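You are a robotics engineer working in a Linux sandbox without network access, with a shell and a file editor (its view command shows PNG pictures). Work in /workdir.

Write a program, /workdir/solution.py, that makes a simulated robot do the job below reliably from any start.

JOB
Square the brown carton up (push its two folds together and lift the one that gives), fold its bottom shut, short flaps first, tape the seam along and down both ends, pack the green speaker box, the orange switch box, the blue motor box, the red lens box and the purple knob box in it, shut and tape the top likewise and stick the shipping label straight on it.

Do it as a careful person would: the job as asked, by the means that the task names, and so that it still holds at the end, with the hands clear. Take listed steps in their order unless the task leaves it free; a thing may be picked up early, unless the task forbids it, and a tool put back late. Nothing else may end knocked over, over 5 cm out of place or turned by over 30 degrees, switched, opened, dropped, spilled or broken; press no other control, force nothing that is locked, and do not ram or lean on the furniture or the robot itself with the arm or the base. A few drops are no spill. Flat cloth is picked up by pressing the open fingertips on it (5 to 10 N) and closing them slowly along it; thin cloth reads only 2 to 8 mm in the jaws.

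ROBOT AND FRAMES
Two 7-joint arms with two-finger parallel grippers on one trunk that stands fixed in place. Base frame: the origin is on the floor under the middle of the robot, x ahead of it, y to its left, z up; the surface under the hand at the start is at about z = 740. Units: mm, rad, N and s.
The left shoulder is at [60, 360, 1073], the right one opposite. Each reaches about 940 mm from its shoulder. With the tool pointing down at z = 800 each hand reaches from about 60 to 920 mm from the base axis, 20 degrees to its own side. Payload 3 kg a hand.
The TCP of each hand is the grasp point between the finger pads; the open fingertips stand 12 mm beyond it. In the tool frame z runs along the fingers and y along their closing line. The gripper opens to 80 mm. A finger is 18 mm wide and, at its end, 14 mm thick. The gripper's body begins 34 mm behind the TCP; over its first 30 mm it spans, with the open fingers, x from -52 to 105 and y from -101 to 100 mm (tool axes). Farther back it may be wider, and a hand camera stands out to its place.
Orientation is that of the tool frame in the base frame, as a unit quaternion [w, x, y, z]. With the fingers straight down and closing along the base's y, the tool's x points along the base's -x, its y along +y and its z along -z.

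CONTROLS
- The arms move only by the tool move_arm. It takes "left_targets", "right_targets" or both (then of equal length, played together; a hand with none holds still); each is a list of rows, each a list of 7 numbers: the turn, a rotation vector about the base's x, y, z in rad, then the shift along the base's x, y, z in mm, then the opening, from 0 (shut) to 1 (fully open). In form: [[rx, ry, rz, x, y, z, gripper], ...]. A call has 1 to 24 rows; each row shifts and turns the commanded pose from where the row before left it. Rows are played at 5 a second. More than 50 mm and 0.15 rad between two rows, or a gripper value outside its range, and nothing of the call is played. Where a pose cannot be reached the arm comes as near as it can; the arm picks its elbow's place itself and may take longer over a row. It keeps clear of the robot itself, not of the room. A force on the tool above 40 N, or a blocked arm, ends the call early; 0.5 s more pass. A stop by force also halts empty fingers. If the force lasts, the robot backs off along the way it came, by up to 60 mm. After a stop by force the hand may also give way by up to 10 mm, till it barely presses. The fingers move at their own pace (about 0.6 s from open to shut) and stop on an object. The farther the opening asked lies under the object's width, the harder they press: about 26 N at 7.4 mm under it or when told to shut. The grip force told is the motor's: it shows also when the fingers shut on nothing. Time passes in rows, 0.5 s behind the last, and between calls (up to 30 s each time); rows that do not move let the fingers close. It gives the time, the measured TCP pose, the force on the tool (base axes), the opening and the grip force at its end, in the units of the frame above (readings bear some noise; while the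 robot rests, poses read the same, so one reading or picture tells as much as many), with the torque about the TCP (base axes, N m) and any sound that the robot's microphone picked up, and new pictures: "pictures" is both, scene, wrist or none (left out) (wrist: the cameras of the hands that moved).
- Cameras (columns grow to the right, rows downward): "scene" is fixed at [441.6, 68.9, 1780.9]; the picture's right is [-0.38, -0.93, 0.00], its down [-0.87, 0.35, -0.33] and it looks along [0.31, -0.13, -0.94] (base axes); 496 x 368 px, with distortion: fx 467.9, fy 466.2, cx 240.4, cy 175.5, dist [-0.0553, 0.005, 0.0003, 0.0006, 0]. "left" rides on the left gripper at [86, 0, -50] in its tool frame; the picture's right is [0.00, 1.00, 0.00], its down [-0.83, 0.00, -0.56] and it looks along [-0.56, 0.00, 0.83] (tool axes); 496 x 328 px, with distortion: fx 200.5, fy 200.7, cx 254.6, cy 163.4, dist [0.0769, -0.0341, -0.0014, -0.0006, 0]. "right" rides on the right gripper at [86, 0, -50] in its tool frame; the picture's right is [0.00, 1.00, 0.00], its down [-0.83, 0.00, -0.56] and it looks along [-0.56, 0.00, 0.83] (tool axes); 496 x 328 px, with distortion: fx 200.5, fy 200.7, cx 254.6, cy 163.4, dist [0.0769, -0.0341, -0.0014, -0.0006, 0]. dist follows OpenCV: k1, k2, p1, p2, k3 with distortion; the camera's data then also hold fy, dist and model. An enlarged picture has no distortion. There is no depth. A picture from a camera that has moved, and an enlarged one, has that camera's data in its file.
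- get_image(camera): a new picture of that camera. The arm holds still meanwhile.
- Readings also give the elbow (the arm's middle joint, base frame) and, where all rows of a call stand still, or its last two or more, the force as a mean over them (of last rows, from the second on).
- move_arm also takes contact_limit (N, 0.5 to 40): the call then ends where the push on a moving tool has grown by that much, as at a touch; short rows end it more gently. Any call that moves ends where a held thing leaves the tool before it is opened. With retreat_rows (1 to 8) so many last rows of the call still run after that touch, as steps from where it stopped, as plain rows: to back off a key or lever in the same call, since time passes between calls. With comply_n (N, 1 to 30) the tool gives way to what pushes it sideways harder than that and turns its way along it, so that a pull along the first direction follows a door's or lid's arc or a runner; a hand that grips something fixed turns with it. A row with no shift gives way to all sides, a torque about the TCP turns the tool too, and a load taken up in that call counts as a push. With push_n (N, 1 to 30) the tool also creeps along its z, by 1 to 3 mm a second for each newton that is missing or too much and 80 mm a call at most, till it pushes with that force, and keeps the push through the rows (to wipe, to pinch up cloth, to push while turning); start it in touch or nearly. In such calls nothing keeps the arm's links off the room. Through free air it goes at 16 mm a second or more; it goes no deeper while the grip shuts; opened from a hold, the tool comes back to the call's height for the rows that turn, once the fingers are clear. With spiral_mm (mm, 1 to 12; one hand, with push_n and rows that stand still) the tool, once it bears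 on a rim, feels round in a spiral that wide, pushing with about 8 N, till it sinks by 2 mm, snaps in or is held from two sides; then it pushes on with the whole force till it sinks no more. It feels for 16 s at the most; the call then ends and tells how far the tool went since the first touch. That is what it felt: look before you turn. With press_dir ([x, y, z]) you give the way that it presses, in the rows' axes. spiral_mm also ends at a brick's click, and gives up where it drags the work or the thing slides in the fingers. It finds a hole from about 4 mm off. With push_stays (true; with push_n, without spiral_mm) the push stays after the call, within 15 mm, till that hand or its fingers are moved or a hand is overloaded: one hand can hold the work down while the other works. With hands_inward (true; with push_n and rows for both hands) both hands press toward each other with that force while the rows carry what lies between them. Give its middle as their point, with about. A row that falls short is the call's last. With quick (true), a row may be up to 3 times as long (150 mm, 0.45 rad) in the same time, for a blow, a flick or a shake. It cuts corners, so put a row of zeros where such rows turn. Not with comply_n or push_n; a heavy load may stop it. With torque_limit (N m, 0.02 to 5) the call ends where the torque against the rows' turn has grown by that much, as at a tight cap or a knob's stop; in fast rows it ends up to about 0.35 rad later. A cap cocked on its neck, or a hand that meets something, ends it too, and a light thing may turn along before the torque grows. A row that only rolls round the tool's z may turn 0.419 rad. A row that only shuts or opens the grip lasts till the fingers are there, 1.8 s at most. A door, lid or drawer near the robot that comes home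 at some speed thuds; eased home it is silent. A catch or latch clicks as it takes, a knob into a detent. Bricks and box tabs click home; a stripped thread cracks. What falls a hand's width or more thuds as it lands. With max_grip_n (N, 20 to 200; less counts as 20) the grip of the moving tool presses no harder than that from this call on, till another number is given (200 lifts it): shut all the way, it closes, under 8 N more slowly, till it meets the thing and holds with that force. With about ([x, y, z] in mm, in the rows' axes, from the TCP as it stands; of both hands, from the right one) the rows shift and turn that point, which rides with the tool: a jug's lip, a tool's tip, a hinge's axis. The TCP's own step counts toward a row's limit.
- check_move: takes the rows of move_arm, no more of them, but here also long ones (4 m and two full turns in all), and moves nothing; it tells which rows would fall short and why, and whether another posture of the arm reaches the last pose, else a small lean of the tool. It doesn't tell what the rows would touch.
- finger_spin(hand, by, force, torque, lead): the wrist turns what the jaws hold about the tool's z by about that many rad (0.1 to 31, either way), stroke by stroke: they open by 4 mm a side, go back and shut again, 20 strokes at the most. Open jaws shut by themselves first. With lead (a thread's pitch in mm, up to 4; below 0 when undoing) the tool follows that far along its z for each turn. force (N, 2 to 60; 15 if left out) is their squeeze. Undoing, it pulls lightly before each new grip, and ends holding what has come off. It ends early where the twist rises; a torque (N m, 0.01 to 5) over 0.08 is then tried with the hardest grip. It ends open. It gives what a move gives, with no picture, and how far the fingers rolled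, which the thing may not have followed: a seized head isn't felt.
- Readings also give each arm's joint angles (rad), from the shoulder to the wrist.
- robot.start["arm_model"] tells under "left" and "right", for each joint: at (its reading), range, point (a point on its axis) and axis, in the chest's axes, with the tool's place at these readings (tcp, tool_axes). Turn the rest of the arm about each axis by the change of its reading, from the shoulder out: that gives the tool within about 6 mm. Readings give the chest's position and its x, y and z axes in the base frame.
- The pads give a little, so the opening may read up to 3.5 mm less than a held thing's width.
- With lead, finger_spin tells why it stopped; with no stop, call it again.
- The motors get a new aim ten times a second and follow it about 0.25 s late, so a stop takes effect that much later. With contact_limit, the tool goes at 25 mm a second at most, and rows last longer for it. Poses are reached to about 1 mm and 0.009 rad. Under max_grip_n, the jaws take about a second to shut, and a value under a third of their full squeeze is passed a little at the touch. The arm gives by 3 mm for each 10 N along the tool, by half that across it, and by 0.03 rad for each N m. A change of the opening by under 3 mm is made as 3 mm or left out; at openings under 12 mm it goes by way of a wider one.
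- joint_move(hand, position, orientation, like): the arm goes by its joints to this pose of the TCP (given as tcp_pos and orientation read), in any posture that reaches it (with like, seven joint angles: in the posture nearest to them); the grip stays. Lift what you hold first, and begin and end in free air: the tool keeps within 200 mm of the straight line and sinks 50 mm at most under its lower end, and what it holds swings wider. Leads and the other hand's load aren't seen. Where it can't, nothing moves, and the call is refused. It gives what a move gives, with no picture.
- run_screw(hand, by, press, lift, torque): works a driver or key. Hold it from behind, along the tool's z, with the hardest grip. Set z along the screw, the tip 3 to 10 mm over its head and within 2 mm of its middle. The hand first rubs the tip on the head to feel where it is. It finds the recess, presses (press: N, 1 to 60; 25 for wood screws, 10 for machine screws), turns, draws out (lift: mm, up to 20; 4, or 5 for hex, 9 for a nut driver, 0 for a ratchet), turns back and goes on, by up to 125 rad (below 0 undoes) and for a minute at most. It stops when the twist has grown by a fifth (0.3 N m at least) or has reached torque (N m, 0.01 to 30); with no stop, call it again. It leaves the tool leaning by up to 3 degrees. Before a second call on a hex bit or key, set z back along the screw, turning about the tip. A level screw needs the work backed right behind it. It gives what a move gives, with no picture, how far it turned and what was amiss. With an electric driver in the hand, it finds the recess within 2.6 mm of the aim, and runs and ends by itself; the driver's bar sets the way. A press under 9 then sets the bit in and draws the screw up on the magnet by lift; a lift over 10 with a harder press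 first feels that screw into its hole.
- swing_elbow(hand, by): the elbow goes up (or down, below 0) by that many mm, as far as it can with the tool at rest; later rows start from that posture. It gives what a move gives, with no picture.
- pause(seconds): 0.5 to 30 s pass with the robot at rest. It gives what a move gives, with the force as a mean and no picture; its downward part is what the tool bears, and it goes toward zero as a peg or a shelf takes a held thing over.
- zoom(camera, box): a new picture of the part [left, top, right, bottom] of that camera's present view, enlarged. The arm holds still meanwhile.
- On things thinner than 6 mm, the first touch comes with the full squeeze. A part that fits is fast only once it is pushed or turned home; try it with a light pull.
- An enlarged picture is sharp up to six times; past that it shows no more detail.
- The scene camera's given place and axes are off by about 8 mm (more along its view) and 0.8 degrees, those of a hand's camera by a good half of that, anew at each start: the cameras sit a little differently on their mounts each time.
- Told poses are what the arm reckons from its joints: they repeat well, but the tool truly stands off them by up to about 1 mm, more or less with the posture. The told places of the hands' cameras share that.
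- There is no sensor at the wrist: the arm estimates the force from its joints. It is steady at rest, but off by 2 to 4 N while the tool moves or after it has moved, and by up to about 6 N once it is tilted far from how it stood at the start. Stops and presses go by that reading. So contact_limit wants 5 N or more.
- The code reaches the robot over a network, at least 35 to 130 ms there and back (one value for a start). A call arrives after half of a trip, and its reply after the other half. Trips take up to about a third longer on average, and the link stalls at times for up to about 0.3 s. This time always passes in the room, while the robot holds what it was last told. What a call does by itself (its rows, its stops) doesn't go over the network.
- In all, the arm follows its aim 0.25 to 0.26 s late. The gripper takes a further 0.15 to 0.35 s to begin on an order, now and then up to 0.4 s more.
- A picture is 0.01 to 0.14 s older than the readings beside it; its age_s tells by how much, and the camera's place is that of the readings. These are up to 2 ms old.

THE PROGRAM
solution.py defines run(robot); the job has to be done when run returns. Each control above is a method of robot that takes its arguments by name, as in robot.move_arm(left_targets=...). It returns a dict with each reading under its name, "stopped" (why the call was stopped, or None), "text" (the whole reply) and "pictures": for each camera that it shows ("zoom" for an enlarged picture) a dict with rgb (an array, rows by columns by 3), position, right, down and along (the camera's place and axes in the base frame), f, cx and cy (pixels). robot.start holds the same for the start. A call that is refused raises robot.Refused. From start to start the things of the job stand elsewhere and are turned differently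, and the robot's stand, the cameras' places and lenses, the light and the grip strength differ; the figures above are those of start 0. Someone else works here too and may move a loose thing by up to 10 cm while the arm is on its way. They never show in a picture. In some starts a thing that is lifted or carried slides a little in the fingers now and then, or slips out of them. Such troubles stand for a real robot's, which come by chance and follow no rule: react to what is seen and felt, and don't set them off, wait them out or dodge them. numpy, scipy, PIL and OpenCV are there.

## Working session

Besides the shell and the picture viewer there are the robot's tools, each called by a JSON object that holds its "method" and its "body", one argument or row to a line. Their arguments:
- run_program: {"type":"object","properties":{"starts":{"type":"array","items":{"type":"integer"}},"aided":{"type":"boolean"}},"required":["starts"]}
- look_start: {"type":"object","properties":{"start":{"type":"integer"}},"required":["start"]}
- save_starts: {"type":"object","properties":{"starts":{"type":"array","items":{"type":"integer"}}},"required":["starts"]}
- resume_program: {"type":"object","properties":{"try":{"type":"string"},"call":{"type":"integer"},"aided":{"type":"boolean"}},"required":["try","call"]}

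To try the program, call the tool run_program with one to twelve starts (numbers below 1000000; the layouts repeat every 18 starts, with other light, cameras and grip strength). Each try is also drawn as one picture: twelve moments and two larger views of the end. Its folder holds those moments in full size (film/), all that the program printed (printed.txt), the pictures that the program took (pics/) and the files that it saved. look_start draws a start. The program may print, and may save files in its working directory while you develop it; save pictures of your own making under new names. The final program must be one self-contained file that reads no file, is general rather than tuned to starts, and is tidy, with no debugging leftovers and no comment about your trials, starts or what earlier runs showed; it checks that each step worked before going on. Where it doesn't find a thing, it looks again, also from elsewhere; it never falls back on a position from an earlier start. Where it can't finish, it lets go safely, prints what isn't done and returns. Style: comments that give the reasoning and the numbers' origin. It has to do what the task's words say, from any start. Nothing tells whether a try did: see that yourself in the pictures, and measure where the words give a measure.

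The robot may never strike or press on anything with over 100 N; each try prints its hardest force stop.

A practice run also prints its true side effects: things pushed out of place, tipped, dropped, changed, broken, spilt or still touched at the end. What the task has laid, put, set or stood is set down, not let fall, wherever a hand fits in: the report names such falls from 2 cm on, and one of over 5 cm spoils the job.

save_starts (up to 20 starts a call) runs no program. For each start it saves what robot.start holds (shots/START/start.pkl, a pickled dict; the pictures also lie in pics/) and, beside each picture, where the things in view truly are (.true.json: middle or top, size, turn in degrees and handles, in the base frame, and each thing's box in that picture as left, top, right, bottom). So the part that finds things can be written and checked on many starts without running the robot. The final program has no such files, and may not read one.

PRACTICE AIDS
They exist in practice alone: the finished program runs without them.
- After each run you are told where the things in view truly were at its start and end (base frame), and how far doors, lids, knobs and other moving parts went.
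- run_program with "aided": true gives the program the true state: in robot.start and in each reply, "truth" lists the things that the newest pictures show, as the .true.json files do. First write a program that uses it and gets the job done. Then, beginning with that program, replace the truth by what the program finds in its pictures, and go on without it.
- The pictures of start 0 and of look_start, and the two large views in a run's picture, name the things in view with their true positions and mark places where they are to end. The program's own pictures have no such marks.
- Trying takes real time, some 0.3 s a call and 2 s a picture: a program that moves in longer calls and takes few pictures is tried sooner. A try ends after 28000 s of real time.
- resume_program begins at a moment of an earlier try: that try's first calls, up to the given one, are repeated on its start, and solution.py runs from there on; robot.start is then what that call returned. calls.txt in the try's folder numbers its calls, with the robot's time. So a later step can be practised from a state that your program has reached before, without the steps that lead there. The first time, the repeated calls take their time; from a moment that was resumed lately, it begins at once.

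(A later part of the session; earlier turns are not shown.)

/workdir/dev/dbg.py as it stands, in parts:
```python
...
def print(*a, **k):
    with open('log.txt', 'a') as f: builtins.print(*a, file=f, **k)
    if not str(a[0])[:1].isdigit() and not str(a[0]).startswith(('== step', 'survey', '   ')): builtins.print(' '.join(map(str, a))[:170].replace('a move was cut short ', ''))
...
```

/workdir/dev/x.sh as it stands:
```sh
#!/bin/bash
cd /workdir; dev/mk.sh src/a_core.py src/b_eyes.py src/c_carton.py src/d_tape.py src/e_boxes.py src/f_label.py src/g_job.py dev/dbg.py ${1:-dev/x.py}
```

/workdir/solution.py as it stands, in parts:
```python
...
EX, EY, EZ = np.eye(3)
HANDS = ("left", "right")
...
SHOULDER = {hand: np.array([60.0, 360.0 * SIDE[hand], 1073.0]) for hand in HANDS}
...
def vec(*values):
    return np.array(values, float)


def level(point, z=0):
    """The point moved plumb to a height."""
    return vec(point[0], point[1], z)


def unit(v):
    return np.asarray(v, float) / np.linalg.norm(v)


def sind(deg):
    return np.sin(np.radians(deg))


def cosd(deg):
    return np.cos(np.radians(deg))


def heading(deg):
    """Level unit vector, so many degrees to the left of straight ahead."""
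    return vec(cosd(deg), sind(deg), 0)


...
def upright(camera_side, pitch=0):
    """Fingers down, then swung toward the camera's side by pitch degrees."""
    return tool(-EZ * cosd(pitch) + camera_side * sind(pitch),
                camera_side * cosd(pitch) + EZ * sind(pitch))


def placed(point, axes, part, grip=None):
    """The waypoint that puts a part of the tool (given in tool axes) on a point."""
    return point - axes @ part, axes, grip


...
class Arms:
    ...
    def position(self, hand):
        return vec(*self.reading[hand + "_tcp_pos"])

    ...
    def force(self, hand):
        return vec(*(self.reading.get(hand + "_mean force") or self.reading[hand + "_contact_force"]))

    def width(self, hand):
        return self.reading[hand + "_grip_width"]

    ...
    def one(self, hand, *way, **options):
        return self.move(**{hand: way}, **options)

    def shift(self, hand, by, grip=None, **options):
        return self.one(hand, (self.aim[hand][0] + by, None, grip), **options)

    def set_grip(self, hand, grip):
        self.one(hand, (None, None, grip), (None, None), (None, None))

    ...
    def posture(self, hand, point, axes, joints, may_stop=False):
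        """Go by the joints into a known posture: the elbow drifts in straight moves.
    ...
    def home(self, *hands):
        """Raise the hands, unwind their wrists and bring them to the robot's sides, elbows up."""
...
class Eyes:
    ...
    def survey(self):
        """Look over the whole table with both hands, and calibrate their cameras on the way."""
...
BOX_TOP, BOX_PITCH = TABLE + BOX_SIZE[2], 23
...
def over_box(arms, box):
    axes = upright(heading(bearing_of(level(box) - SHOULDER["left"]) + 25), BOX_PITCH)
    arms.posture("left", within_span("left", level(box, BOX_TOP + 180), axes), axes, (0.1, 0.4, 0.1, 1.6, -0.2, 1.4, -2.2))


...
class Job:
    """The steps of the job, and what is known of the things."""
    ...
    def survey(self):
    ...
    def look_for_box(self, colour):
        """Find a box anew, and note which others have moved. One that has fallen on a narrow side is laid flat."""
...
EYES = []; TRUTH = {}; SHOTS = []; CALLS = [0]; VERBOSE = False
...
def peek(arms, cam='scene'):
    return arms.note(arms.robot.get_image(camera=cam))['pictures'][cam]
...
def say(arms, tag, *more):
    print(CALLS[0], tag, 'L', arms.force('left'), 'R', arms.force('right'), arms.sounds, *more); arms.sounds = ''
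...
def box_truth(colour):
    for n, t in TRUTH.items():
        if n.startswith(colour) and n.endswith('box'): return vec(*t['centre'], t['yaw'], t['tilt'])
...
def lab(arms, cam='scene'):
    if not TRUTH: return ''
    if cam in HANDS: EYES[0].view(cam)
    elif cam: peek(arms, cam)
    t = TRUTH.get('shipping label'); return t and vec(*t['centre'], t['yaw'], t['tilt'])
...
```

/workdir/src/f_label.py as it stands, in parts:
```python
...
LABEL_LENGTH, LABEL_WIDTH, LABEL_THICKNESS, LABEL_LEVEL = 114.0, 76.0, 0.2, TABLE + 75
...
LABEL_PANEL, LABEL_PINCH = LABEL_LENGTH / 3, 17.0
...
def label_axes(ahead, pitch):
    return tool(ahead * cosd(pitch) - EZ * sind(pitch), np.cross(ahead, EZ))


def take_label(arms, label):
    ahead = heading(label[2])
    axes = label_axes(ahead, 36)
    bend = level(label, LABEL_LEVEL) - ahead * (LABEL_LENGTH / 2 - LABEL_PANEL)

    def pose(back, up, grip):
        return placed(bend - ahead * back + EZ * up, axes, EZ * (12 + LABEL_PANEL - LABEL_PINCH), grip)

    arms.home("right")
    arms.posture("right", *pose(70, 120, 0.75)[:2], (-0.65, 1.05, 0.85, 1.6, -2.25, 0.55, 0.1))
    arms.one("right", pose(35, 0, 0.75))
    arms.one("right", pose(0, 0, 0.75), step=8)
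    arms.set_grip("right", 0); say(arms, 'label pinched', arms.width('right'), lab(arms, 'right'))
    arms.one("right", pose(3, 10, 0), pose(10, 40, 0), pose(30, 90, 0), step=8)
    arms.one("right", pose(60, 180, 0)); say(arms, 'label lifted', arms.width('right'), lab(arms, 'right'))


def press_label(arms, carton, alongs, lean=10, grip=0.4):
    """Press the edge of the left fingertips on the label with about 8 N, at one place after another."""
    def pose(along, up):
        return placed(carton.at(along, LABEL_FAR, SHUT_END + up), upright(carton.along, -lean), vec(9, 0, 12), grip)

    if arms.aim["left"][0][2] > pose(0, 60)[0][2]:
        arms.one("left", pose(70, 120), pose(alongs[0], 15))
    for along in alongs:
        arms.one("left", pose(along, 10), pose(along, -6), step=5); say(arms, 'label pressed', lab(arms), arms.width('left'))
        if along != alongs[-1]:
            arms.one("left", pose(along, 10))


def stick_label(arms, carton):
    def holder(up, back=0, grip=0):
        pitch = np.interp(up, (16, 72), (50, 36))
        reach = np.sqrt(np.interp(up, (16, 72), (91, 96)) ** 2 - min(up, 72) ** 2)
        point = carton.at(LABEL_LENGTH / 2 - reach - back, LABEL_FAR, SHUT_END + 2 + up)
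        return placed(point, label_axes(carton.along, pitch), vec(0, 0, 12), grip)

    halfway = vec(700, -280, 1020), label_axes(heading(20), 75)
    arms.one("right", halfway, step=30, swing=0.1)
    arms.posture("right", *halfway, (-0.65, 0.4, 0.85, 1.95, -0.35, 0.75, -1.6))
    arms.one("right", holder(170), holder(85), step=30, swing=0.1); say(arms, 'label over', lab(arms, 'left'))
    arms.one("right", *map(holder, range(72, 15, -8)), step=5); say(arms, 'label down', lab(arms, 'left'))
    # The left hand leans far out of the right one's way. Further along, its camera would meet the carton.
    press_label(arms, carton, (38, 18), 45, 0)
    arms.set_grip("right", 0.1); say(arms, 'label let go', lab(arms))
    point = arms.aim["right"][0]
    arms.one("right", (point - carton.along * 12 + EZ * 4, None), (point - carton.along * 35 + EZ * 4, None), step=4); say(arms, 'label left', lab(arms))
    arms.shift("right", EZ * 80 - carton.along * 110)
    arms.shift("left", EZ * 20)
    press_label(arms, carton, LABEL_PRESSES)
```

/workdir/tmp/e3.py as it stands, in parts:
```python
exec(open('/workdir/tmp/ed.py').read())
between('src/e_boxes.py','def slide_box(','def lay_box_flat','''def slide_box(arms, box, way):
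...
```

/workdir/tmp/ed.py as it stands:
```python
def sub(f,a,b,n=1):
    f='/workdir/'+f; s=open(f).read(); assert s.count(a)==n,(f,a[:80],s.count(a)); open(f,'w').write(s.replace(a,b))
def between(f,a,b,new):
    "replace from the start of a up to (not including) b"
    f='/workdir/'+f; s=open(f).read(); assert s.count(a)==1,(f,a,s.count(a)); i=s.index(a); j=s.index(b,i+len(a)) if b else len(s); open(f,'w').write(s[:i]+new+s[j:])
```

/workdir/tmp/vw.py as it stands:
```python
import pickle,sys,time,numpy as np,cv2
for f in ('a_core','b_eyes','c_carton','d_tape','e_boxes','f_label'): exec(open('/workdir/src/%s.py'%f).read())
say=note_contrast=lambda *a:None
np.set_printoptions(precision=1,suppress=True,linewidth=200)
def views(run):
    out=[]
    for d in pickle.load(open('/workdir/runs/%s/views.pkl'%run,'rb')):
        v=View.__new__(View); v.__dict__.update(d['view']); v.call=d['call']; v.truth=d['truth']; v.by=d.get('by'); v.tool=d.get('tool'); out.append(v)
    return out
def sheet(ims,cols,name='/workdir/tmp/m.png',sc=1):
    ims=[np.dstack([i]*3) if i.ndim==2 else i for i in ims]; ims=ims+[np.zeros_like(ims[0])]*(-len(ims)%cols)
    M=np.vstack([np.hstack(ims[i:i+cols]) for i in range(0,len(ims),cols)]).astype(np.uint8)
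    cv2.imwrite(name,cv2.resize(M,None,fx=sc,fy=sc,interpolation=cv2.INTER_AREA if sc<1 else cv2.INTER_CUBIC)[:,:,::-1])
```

```bash
cd /workdir
sed -n '/== step 11/,$p' runs/071_start1028/log.txt | cut -c1-190; echo; grep -B4 -A5 "passed its limit" runs/071_start1022/log.txt | cut -c1-190; grep -h "label pressed" runs/071_start21/log.txt | cut -c1-150; grep -h -E "dragged" runs/071*/log.txt | cut -c1-100
```

```text
== step 11 from call 789 t 1355.6
793 search L [-0.7 -0.4 -1.4] R [-0.1  1.1 -0.9]  label (array([ 910.3, -352.3,   10.2]), 0.9899385070800781)
793 label L [-0.7 -0.4 -1.4] R [-0.1  1.1 -0.9]  [ 910.3 -352.3   10.2] [ 908. -352.  815.  -80.    0.]
800 label pinched L [-1.3 -1.8 -0.6] R [ 0.8  2.7 -2.7]  19.8 [ 910. -351.  835.  -80.    8.]
803 label lifted L [-0.1 -0.1 -0.7] R [ 0.4  2.  -2.2]  19.8 [ 851. -362. 1015.  -80.    9.]
805 glance L [ 0.3 -1.   0.4] R [ 0.1  1.7 -2.7]  [660.3  -8.1 113.8  90.   78.9  89.2  86.6] 0.96 Bbf=90 Btf=89 fbf=90 ftf=89 lbf=89 ltf=89 lw=88 rbf=89 rtf=89 | [659.  -6. 792.] [728.  28.
809 label over L [0.  0.2 0.4] R [-0.3  2.8  2.9]  [615.   5. 942.  25.   7.]
811 label down L [-0.5  0.2  0.8] R [0.2 1.6 2.8]  [626. -18. 870.  25.   6.]
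814 label pressed L [-1.1 -1.8  8.5] R [-1.4  6.1 -1.9]  [626. -21. 859.  25.  42.] 0.0
817 label pressed L [-4.4  0.1  8. ] R [ 0.7  3.5 -1.2]  [627. -22. 859.  25.  46.] 0.0
819 label let go L [-4.3 -0.2  7.7] R [ 0.2  3.6 -1.5]  [627. -22. 859.  25.  46.]
821 label left L [ 2.  -4.6  9.2] R [-4.3  7.   2.1]  [637. -47. 859.  25.  33.]
   ! 822 stopped in row 4 (right hand): the held thing left the tool; the commanded pose is now the measured one []
      left [619.8  -3.1 860.3] F [-0.7 -0.5  1.6] T [-0.2 -0.2  0.1] q 0.25 0.59 0.38 1.94 1.62 0.23 -2.18
      right [ 706.  -190.4  959.9] F [-0.9  3.   0.7] T [-0.3 -0.2  0.1] q -0.74 1.08 1.2 1.53 -0.3 1.23 -3.21
Starting this step again: a move was cut short (stopped in row 4 (right hand): the held thing left the tool; the commanded pose is now the measured one)
837 see L [-2.1  0.2 -0.8] R [ 0.2 -0.6 -1.6]  0 [660.8  -6.3 114.4  90.   76.7  81.2  80.7] 0.86 Bbf=90 Btf=89 fbf=90 ftf=89 lbf=89 ltf=89 lw=88 rbf=89 rtf=89 | [659.   -6.5 792. ] [728.  2
837 end L [-2.1  0.2 -0.8] R [ 0.2 -0.6 -1.6]  None 0.0 [ 686. -156.  787.   25.  125.]
840 label pressed L [-1.9  0.   4.9] R [ 1.1  0.9 -1. ]  [ 686. -156.  787.   25.  125.] 31.6
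843 label pressed L [-1.9  0.5  5.9] R [-0.4  1.4 -0.8]  [ 686. -156.  787.   26.  125.] 31.6
846 label pressed L [-2.9  2.5  5.1] R [ 0.5  2.7 -1.2]  [ 686. -156.  787.   26.  125.] 31.6
849 label pressed L [-2.5  0.1  4.3] R [-0.2  1.4 -0.9]  [ 686. -156.  787.   26.  125.] 31.6
852 label pressed L [-1.9  1.8  5.6] R [-0.7 -0.9 -1.3]  [ 685. -156.  787.   26.  125.] 31.6
860 see L [ 0.6  1.5 -0.8] R [ 1.7 -0.9 -2.3]  0 [661.   -6.4 114.3  90.   79.4  82.2  80.8] 0.88 Bbf=90 Btf=89 fbf=90 ftf=88 lbf=89 ltf=89 lw=88 rbf=89 rtf=89 | [659.   -6.5 792. ] [728.  2
860 end L [ 0.6  1.5 -0.8] R [ 1.7 -0.9 -2.3]  None 0.0 [ 685. -156.  787.   26.  125.]
TROUBLE 860 Trouble('the label is not seen to lie flat and straight') [('put_label', 1807), ('must', 1449)]

   ! 26 stopped in row 6 (left hand): the force on the tool changed by as much as was asked; the commanded pose now li []
      left [711.7 307.5 788. ] F [1.9 0.2 2. ] T [-0.2  0.3 -0. ] q -0.45 0.8 0.53 1.87 -0.78 0.49 -2.64
      right [ 670.2 -299.9 1059.8] F [-0.4  0.4 -3.7] T [-0.1  0.  -0.1] q 0.02 0.21 0.09 1.83 -0.02 1.11 0.11
27 dragging L [-2.9  1.5 13.5] R [-0.4  0.5 -3.7] 
   ! 28 stopped in row 2 (left hand): the force on the tool passed its limit at 40 N (the readings are from after the  []
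      left [714.6 307.4 788.2] F [ 3.2 -0.4  3.7] T [-0.1  0.4 -0.1] q -0.45 0.8 0.53 1.86 -0.78 0.49 -2.64
      right [ 670.2 -300.1 1060. ] F [-0.5  0.2 -2.8] T [-0.1 -0.2 -0. ] q 0.02 0.21 0.09 1.83 -0.02 1.11 0.11
28 dragged L [ 3.2 -0.4  3.7] R [-0.5  0.2 -2.8] 
33 search L [ 2.5 -2.2  1.2] R [ 0.4 -0.4  0.1]  red box (array([719.9, 310.9,  95.6,  75. ,  50. ,  34. ]), 1.0)
33 red L [ 2.5 -2.2  1.2] R [ 0.4 -0.4  0.1]  [719.9 310.9  95.6] [722. 312. 757. -85.   0.] [19.3  5.2  0. ]
   ! 36 stopped in row 6 (left hand): the force on the tool changed by as much as was asked; the commanded pose now li []
      left [713.8 307.5 787.9] F [ 0.5 -0.4  3.8] T [-0.1  0.3 -0.1] q -0.45 0.8 0.53 1.86 -0.78 0.5 -2.64
      right [ 670.1 -300.1 1060. ] F [ 0.3 -1.1 -0.7] T [-0.1  0.   0.1] q 0.02 0.21 0.09 1.83 -0.02 1.11 0.11
37 dragging L [-3.6  0.6 14.8] R [ 0.3 -1.  -0.7] 
   ! 38 stopped in row 4 (left hand): the force on the tool passed its limit at 40 N (the readings are from after the  []
      left [729.4 310.8 787.8] F [-0.5 -0.3  5.2] T [-0.1  0.2  0.1] q -0.45 0.84 0.54 1.79 -0.76 0.53 -2.67
      right [ 670.  -300.2 1060. ] F [ 0.4 -0.6 -1.3] T [-0.2 -0.1  0. ] q 0.02 0.21 0.09 1.83 -0.02 1.11 0.11
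38 dragged L [-0.5 -0.3  5.2] R [ 0.4 -0.6 -1.3] 
43 search L [-0.4 -0.3  1.6] R [ 2.2 -1.1 -3.1]  red box (array([734.3, 313.7,  94.7,  75. ,  50. ,  34. ]), 1.0)
43 red L [-0.4 -0.3  1.6] R [ 2.2 -1.1 -3.1]  [734.3 313.7  94.7] [735. 315. 757. -85.   0.] [0. 0. 0.]
818 label pressed L [-6.3  3.5 17.7] R [-0.4 -0.7  3.9]  [614. -12. 860.  24.   1.] 0.0
821 label pressed L [-1.6  0.9 10.9] R [-1.3 -1.2  4.5]  [614. -12. 860.  24.   1.] 0.0
829 label pressed L [-1.4 -0.1 10.2] R [ 0.2 -1.3  0.3]  [617. -17. 846.  24.   1.] 31.8
832 label pressed L [-2.1  0.1 11.2] R [ 0.3 -1.  -0.1]  [617. -17. 846.  24.   1.] 31.8
835 label pressed L [-1.4  0.6  9. ] R [ 0.4 -0.6  0.3]  [617. -17. 846.  24.   1.] 31.8
838 label pressed L [-1.8  2.6  8.9] R [ 0.2 -0.7  0.2]  [617. -17. 846.  24.   1.] 31.8
841 label pressed L [-4.5  2.2  8.6] R [-0.1 -0.8  0.5]  [617. -17. 846.  24.   1.] 31.8
43 dragged L [5.3 5.5 9.6] R [ 0.7 -1.3  1.8] 
53 dragged L [ 1.3  1.6 10. ] R [-0.3  0.3  0.6] 
28 dragged L [2.8 0.8 8.5] R [0.4 0.8 2.4] 
28 dragged L [ 3.2 -0.4  3.7] R [-0.5  0.2 -2.8] 
38 dragged L [-0.5 -0.3  5.2] R [ 0.4 -0.6 -1.3] 
73 dragged L [ 4.  -0.7  8.5] R [-0.1  1.1 -0.8] 
83 dragged L [ 1.4 -2.  10. ] R [ 0.5  0.4 -0.8] 
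29 dragged L [-0.6 -1.   9.4] R [-0.6  0.3 -0.8] 
73 dragged L [-0.8  3.8 15.1] R [ 0.2  0.7 -0.7] 
58 dragged L [ 1.5 -2.8 13.2] R [ 0.  -0.2  0.6] 
43 dragged L [ 3.2 -2.4  8.9] R [-0.9 -1.3 -0.7] 
```

```bash
cd /workdir; for s in 1032 1005; do echo == $s; grep -E "fallen|retaken|toppled|slid |turned|Starting|in hand 0.[0-8]|hangs|leans|laid" runs/071_start$s/log.txt | sed -E 's/L \[[^]]*\] R \[[^]]*\]//; s/a move was cut short//' | cut -c1-170; done; grep -c "refused" runs/071*/log.txt; grep -h "^   !" runs/071*/log.txt | grep -v "changed by as much" | cut -c1-160
```

```text
== 1032
Starting this step again:  (stopped in row 2 (left hand): the held thing left the tool; the commanded pose is now the measured one)
Starting this step again: the blue box has moved
134 slid  
364 fallen   3 [ 570.  -527.2  767.8   15.4   -0.5    3.3] 0.92 [ 571.  -527.   769.    15.7    0.    -0. ]
370 fallen gun gripped   21.8
372 slid  
382 fallen   3 [ 637.3 -514.3  767.2    8.4   -0.7    1.8] 0.90 [ 637.  -514.   769.     8.5    0.    -0. ]
Starting this step again:  (stopped in row 6 (right hand): the held thing left the tool; the commanded pose is now the measured one)
716 fallen   3 [ 671.1 -433.8  767.6   96.2   -1.1    1.9] 0.90 [ 672.  -434.   769.    95.7   -0.    -0. ]
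722 fallen gun gripped   21.8
725 slid  
735 fallen   3 [ 634.8 -513.9  767.     8.6   -0.6    1.6] 0.91 [ 635.  -513.   769.     8.2    0.    -0. ]
Starting this step again:  (stopped in row 23 (right hand): the held thing left the tool; the commanded pose is now the measured one)
952 fallen   3 [ 700.6 -342.1  908.3  130.8   48.3   89.9] 0.74 [ 701.  -342.   908.   130.8   48.6   90. ]
960 fallen gun gripped   21.8
967 retaken  
976 fallen   3 [ 636.7 -514.7  767.1    9.    -0.6    2.1] 0.91 [ 637.  -514.   769.     8.8    0.    -0. ]
Starting this step again:  (stopped in row 20 (right hand): the held thing left the tool; the commanded pose is now the measured one)
== 1005
Starting this step again:  (stopped in row 6 (left hand): the held thing left the tool; the commanded pose is now the measured one)
113 slid  
130 slid  
147 slid  
377 fallen   3 [ 722.2 -425.2  764.6  105.3   -1.4    3.1] 0.93 [ 721.  -426.   769.   104.7   -0.     0. ]
383 fallen gun gripped   22.0
386 slid  
396 fallen   3 [ 626.4 -569.   766.2    2.6   -0.6    4.5] 0.90 [ 624. -568.  769.    2.    0.   -0.]
Starting this step again:  (stopped in row 24 (right hand): the held thing left the tool; the commanded pose is now the measured one)
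858 fallen   3 [ 614.4 -579.2  766.    10.5   -0.4    0.5] 0.92 [ 612.  -578.   769.     9.5    0.    -0. ]
Starting this step again:  (stopped in row 5 (right hand): the held thing left the tool; the commanded pose is now the measured one)
906 fallen   3 [ 589.6 -580.9  767.8   14.7    0.3    1.1] 0.87 [ 587.  -581.   769.    14.1    0.    -0. ]
912 fallen gun gripped   22.0
914 slid  
924 fallen   3 [ 624.5 -568.6  766.5    2.5   -0.6    4.2] 0.91 [ 622.  -568.   769.     1.9    0.    -0. ]
Starting this step again:  (stopped in row 6 (right hand): the held thing left the tool; the commanded pose is now the measured one)
984 in hand 0.24  heard: snap, rip piv 15.5 h [10.3  3.8 -4.9]
1006 fallen  heard: snap 3 [ 685.7 -565.6  765.2    2.5   -0.9    3.1] 0.86 [ 683.  -565.   769.     1.3    0.    -0. ]
1012 fallen gun gripped   22.0
1014 slid  
1024 fallen   3 [ 622.6 -567.9  766.6    2.5   -0.4    3.9] 0.89 [ 620.  -568.   769.     2.4    0.    -0. ]
Starting this step again: the tape gun has slid in the fingers
runs/071_start1005/log.txt:0
runs/071_start1013/log.txt:0
runs/071_start1020/log.txt:0
runs/071_start1022/log.txt:0
runs/071_start1024/log.txt:0
runs/071_start1028/log.txt:0
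runs/071_start1032/log.txt:0
runs/071_start21/log.txt:0
runs/071_start26/log.txt:0
runs/071_start29/log.txt:0
   ! 61 stopped in row 6 (left hand): the held thing left the tool; the commanded pose is now the measured one []
   ! 81 stopped in row 7 (left hand): the held thing left the tool; the commanded pose is now the measured one []
   ! 361 stopped in row 24 (right hand): the held thing left the tool; the commanded pose is now the measured one []
   ! 842 stopped in row 5 (right hand): the held thing left the tool; the commanded pose is now the measured one []
   ! 890 stopped in row 6 (right hand): the held thing left the tool; the commanded pose is now the measured one []
   ! 28 stopped in row 2 (left hand): the force on the tool passed its limit at 40 N (the readings are from after the  []
   ! 38 stopped in row 4 (left hand): the force on the tool passed its limit at 40 N (the readings are from after the  []
   ! 86 stopped in row 1 (left hand): the held thing left the tool; the commanded pose is now the measured one []
   ! 822 stopped in row 4 (right hand): the held thing left the tool; the commanded pose is now the measured one []
   ! 30 stopped in row 2 (left hand): the held thing left the tool; the commanded pose is now the measured one []
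   ! 348 stopped in row 6 (right hand): the held thing left the tool; the commanded pose is now the measured one []
   ! 700 stopped in row 23 (right hand): the held thing left the tool; the commanded pose is now the measured one []
   ! 935 stopped in row 20 (right hand): the held thing left the tool; the commanded pose is now the measured one []
```

```bash
cd /workdir; cat > tmp/q7.py <<'E'
exec(open('/workdir/tmp/vw.py').read())
A=[v for v in views('071_start1028') if v.call>=793 and v.hand=='right'][:3]; B=[v for v in views('071_start26') if 'put_label' in v.by or 'take' in v.by or 'take_label' in v.by][:3]
print([v.call for v in A],[v.call for v in B])
sheet([v.rgb for v in A+B],3)
E
python3 tmp/q7.py; grep -h -E " label (L|pinched)" runs/071_*/log.txt | sed -E 's/L \[[^]]*\] R//' | cut -c1-150
```

```text
[793, 800, 803] [766, 773, 776]
1140 label  [ 0.1  1.2 -0.8]  [ 914.9 -355.9  -17.7] [ 915. -356.  815. -108.    0.]
1147 label pinched  [0.8 0.5 2.2]  0.4 [ 918. -357.  826. -108.    0.]
825 label  [-0.6  0.3  0.3]  [ 898.  -353.3    3.4] [ 897. -354.  815.  -86.    0.]
832 label pinched  [-4.6 -1.4  3.4]  0.3 [ 904. -353.  826.  -87.    0.]
762 label  [0.  0.6 2. ]  [ 868.1 -245.8   -0.1] [ 870. -245.  815.  -90.    0.]
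769 label pinched  [-3.2 -0.   2.6]  0.3 [ 869. -244.  836.  -90.   35.]
802 label  [ 1.4 -0.5 -0.8]  [ 869.8 -293.    -0. ] [ 870. -295.  815.  -90.    0.]
809 label pinched  [-0.2 -2.2 -1.4]  0.3 [ 872. -294.  827.  -90.    0.]
819 label  [ 0.2  1.7 -0.5]  [ 925.7 -417.    -6.8] [ 925. -417.  815.  -97.    0.]
826 label pinched  [0.9 0.6 1.7]  0.3 [ 931. -418.  836.  -97.   35.]
793 label  [-0.1  1.1 -0.9]  [ 910.3 -352.3   10.2] [ 908. -352.  815.  -80.    0.]
800 label pinched  [ 0.8  2.7 -2.7]  19.8 [ 910. -351.  835.  -80.    8.]
995 label  [-0.2  0.1 -1.9]  [ 869.3 -295.1   -0.3] [ 870. -295.  815.  -90.    0.]
1002 label pinched  [-1.9  2.6 -3. ]  0.3 [ 873. -295.  826.  -90.    0.]
797 label  [0.9 0.  0.1]  [ 887.2 -344.5    2.2] [ 887. -343.  815.  -88.    0.]
804 label pinched  [ 0.8 -0.6  3. ]  0.2 [ 893. -343.  836.  -88.   35.]
766 label  [-0.8 -1.5  0.4]  [ 904.4 -379.1   -1.1] [ 907. -381.  815.  -91.    0.]
773 label pinched  [-0.4  0.7  3. ]  0.2 [ 917. -381.  825.  -91.    4.]
801 label  [-1.5 -1.2  1. ]  [ 905.8 -317.9  -14.9] [ 904. -318.  815. -104.    0.]
808 label pinched  [-0.1 -0.6 -0.3]  0.4 [ 907. -319.  827. -105.    1.]
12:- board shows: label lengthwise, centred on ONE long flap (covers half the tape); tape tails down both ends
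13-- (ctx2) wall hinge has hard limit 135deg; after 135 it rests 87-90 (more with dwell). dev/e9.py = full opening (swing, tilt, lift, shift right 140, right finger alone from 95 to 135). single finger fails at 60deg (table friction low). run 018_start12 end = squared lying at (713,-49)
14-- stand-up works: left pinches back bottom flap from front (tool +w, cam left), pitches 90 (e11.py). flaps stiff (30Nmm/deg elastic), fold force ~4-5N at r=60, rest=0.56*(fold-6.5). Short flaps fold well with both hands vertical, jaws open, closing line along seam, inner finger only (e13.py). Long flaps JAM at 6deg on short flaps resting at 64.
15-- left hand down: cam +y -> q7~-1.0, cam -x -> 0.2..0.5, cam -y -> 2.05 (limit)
--
--
51:- ctx9: box drag feels contact first; lay_box_flat; label checks; retake_gun; run 066 = full aided
52-- ctx9: per-camera white balance from the table (start 32 has a strong warm cast on the left camera). shots/1000..1058 = start pictures only.
53:- run 071 (aided; 21,1032,26,29,1020,1005,1024,1013,1028,1022): 9/10 done; 1028 label slipped out on the way; gun recoveries worked in 1032, 1005. A single start takes ~37 min wall, batch of 10 ~76+.
```

View /workdir/tmp/m.png

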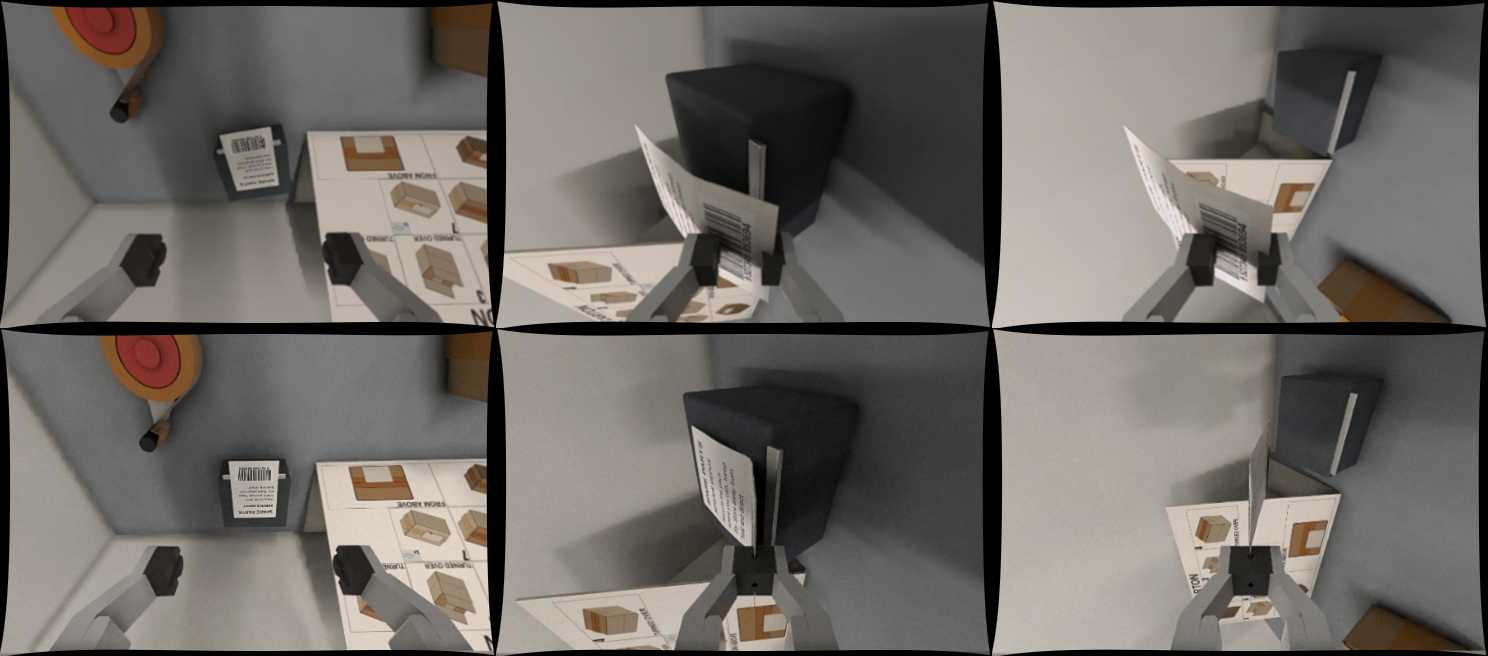

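```bash
cd /workdir; for d in runs/071_*; do grep -B1 -E "^[0-9]+ (pressed|slid L)" $d/log.txt | grep -E "see|pressed|slid L" | grep -v label | head -3 | sed -E 's/see L \[[^]]*\] R \[[^]]*\]//; s/Bbf.*//' | cut -c1-75 | tr '\n' '|'; echo; done;  for d in runs/071_*; do grep -B5 -E "dragged" $d/log.txt | grep -E "dragg|^[0-9]+ (red|green|blue|purple|orange)" | sed -E 's/ R \[[^]]*\]//' | cut -c1-130 ; done
```

```text
106   0 [707.6 -33.6 -87. ] 0.85 |112 pressed L [-3.5  3.4 10.6] R [-6.9 -1.7 17.3] |113 slid L [ 2.5 -4.1  6.4] R [ 5.7 -5.2 16.4] |
107   0 [694.7 -44.3 -95. ] 0.86 |113 pressed L [-3.   2.1 11.7] R [-2.8  0.  18.1] |114 slid L [ 1.2 -5.2  7.8] R [  2.2 -10.7  17.5] |
67   0 [699.9  64.5 -90.2] 0.85 |73 pressed L [-7.3  2.7 10.9] R [-6.4 -2.4 18.2] |74 slid L [5.7 3.  7.7] R [10.9  0.6 14.7] |
107   0 [ 700.3  -18.5 -104.4] 0.89 |113 pressed L [-2.1  2.9 13. ] R [-5.1 -3.8 17.5] |114 slid L [ 3.  -8.7 10. ] R [  2.  -14.8  15.4] |
122   0 [656.1 -83.2 -98.9] 0.86 |128 pressed L [-1.5  0.5 12. ] R [-6.3 -1.7 19. ] |129 slid L [-3.3 -7.1  8.5] R [ -2.5 -11.4  17.9] |
96   0 [738.6 -63.3 -93.7] 0.86 |102 pressed L [-3.6  3.  11.6] R [-5.6 -1.  15.4] |103 slid L [ 3.2 -6.6  8.3] R [  6.9 -10.8  14.2] |
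127   0 [ 685.8  -34.1 -107. ] 0.86 |133 pressed L [-3.5  2.9 13.5] R [-6.6 -2.3 17.5] |134 slid L [ 1.2 -6.1 11.2] R [ -2.7 -11.8  16.4] |
97   0 [661.6 -35.6 -91.7] 0.85 |103 pressed L [-2.3  5.  14.2] R [-5.5 -3.2 19. ] |104 slid L [ 1.  -7.8 11.9] R [ -1.2 -13.3  18.1] |
72   0 [ 705.   -69.2 -104.6] 0.86 |78 pressed L [-4.6  4.3 12.5] R [-6.4 -2.5 15.3] |79 slid L [-0.9 -5.6 10. ] R [  0.  -11.1  16.8] |
97   0 [672.9 -12.  -84.2] 0.86 |103 pressed L [-4.3  2.4 11.3] R [-5.7 -2.  19.7] |104 slid L [ 2.8 -7.2 10.3] R [  2.8 -14.1  19.4] |
38 purple L [ 1.   0.5 -0.4]  [821.6 277.9 -44.9] [821. 277. 757. -45.   0.] [-55.  -95.3   0. ]
42 dragging L [-2.1  1.  10.3] 
43 dragged L [5.3 5.5 9.6] 
48 purple L [2.2 0.5 0. ]  [775.  195.4 -47.3] [774. 195. 757. -47.   0.] [-25.  -43.3   0. ]
52 dragging L [-3.3  1.7 11.6] 
53 dragged L [ 1.3  1.6 10. ] 
23 blue L [-2.5 -0.3 -0.9]  [835.6 366.1 -54.7] [837. 366. 757. 125.   0.] [-95.   0.   0.]
27 dragging L [-5.6 -0.3  9.2] 
28 dragged L [2.8 0.8 8.5] 
27 dragging L [-2.9  1.5 13.5] 
28 dragged L [ 3.2 -0.4  3.7] 
37 dragging L [-3.6  0.6 14.8] 
38 dragged L [-0.5 -0.3  5.2] 
68 purple L [-0.9 -0.3 -1.3]  [917.1 184.8  60. ] [ 918.  186.  757. -120.    0.] [-135.2  -36.2    0. ]
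72 dragging L [-6.3 -1.4  9.9] 
73 dragged L [ 4.  -0.7  8.5] 
78 purple L [ 0.6 -0.8 -1.3]  [855.6 169.1  58.2] [ 856.  170.  757. -122.    0.] [-77.3 -20.7   0. ]
82 dragging L [ 0.  -1.6  8.5] 
83 dragged L [ 1.4 -2.  10. ] 
23 purple L [0.4 1.2 0.2]  [833.5 213.3  83.3] [834. 213. 757. -97.   0.] [-36.2 135.2   0. ]
27 dragging L [-3.9  3.1 10.9] 
29 dragged L [-0.6 -1.   9.4] 
67 purple L [1.1 1.  1.9]  [887.8 309.4 -69.2] [889. 310. 757. -69.   0.] [-140.    0.    0.]
71 dragging L [-3.2  1.6 11.4] 
73 dragged L [-0.8  3.8 15.1] 
53 purple L [-0.2  0.3  2.7]  [786.  169.7 -60.2] [786. 170. 757. -60.   0.] [-56.6  56.6   0. ]
57 dragging L [-0.8  3.2 13.6] 
58 dragged L [ 1.5 -2.8 13.2] 
38 purple L [ 0.3  0.8 -0.3]  [823.4 240.2  91.6] [822. 241. 757. -89.   0.] [-46.  46.   0.]
42 dragging L [-3.1  0.8 10. ] 
43 dragged L [ 3.2 -2.4  8.9] 
```

```bash
cd /workdir; cat dev/x.sh; cp dev/x.py dev/x_gun.py; cat > tmp/e4.py <<'E'
exec(open('/workdir/tmp/ed.py').read())
between('src/f_label.py','def take_label','def press_label','''def take_label(arms, label):
    """Pinch the label's end, which overhangs the feeder. The hand's body keeps the fingers from lying
    flatter than 36 degrees, so the lower pad first bends that end up until it lies flat on the pad.
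    It goes on the end's own arc: pushed along, the label would buckle and wedge between the jaws."""
    ahead = heading(label[2])
    axes = label_axes(ahead, 36)
    bend = level(label, LABEL_LEVEL) - ahead * (LABEL_LENGTH / 2 - LABEL_PANEL)

    def pose(angle, grip, back=0, up=0):
        end = bend + (EZ * sind(angle) - ahead * cosd(angle)) * LABEL_PANEL
        return placed(end - ahead * back + EZ * up, axes, vec(0, 40 * grip, 12 - LABEL_PINCH), grip)

    arms.home("right")
    arms.posture("right", *pose(0, 0.5, 70, 120)[:2], (-0.65, 1.05, 0.85, 1.6, -2.25, 0.55, 0.1))
    arms.one("right", pose(-5, 0.5, 35))
    arms.one("right", *[pose(angle, 0.5) for angle in (-5, 0, 9, 18, 27, 34)], step=5); say(arms, 'label bent', lab(arms, 'right'))
    arms.one("right", *[pose(34, grip) for grip in (0.4, 0.3, 0.2, 0.1, 0) for _ in range(3)]); say(arms, 'label pinched', arms.width('right'), lab(arms, 'right'))
    arms.one("right", pose(34, 0, 3, 10), pose(34, 0, 10, 40), pose(34, 0, 30, 90), step=8)
    arms.one("right", pose(34, 0, 60, 180)); say(arms, 'label lifted', arms.width('right'), lab(arms, 'right'))


''')
sub('src/f_label.py','''    arms.set_grip("right", 0.1); say''','''    arms.set_grip("right", arms.width("right") / 80 + 0.1); say''')
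E
python3 tmp/e4.py; python3 - <<'E'
import sys
for f in ('a_core','b_eyes','f_label'): exec(open('/workdir/src/%s.py'%f).read())
print(np.round(label_axes(EX,36),2))
E
cat > dev/x.py <<'E'


def run(robot):
    job = Job(robot); EYES.append(job.eyes); arms = job.arms
    job.survey(); arms.home(*HANDS)
    k = int(abs(robot.start['left_tcp_pos'][0]) * 10) % 3
    off = (3.5, -3, 5.5)[k]; print('offset', off)
    t = TRUTH['shipping label']; lb = vec(*t['centre'][:2], t['yaw'] + 90)
    try:
        take_label(arms, lb + heading(lb[2]) * off)
        if abs(job.boxes['red'][0] - 720) < 5 and abs(job.boxes['red'][1] - 312) < 5:
            box = job.look_for_box('red'); over_box(arms, box)
            arm = level(level(box) - EX * 14 - SHOULDER['left']); axes = upright(unit(arm), 10)
            P = level(box, BOX_TOP) - EX * 14
            pose = lambda up: placed(P + EZ * up, axes, vec(-9, 0, 12), 0.15)
            arms.one('left', pose(120), pose(20), pose(6)); arms.one('left', pose(-5), step=2.5)
            for i in range(14):
                peek(arms, 'left'); print(i, arms.force('left'), arms.reading['left_torque'], arms.position('left'), box_truth('red'))
                arms.shift('left', EX * 1.5)
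    except Trouble as e: print('TROUBLE', e)
    pickle.dump(SHOTS, open('views.pkl', 'wb'))
E
dev/x.sh; tail -3 solution.py
```

```text
#!/bin/bash
cd /workdir; dev/mk.sh src/a_core.py src/b_eyes.py src/c_carton.py src/d_tape.py src/e_boxes.py src/f_label.py src/g_job.py dev/dbg.py ${1:-dev/x.py}
[[ 0.   -0.59  0.81]
 [-1.   -0.    0.  ]
 [ 0.   -0.81 -0.59]]
                arms.shift('left', EX * 1.5)
    except Trouble as e: print('TROUBLE', e)
    pickle.dump(SHOTS, open('views.pkl', 'wb'))
```

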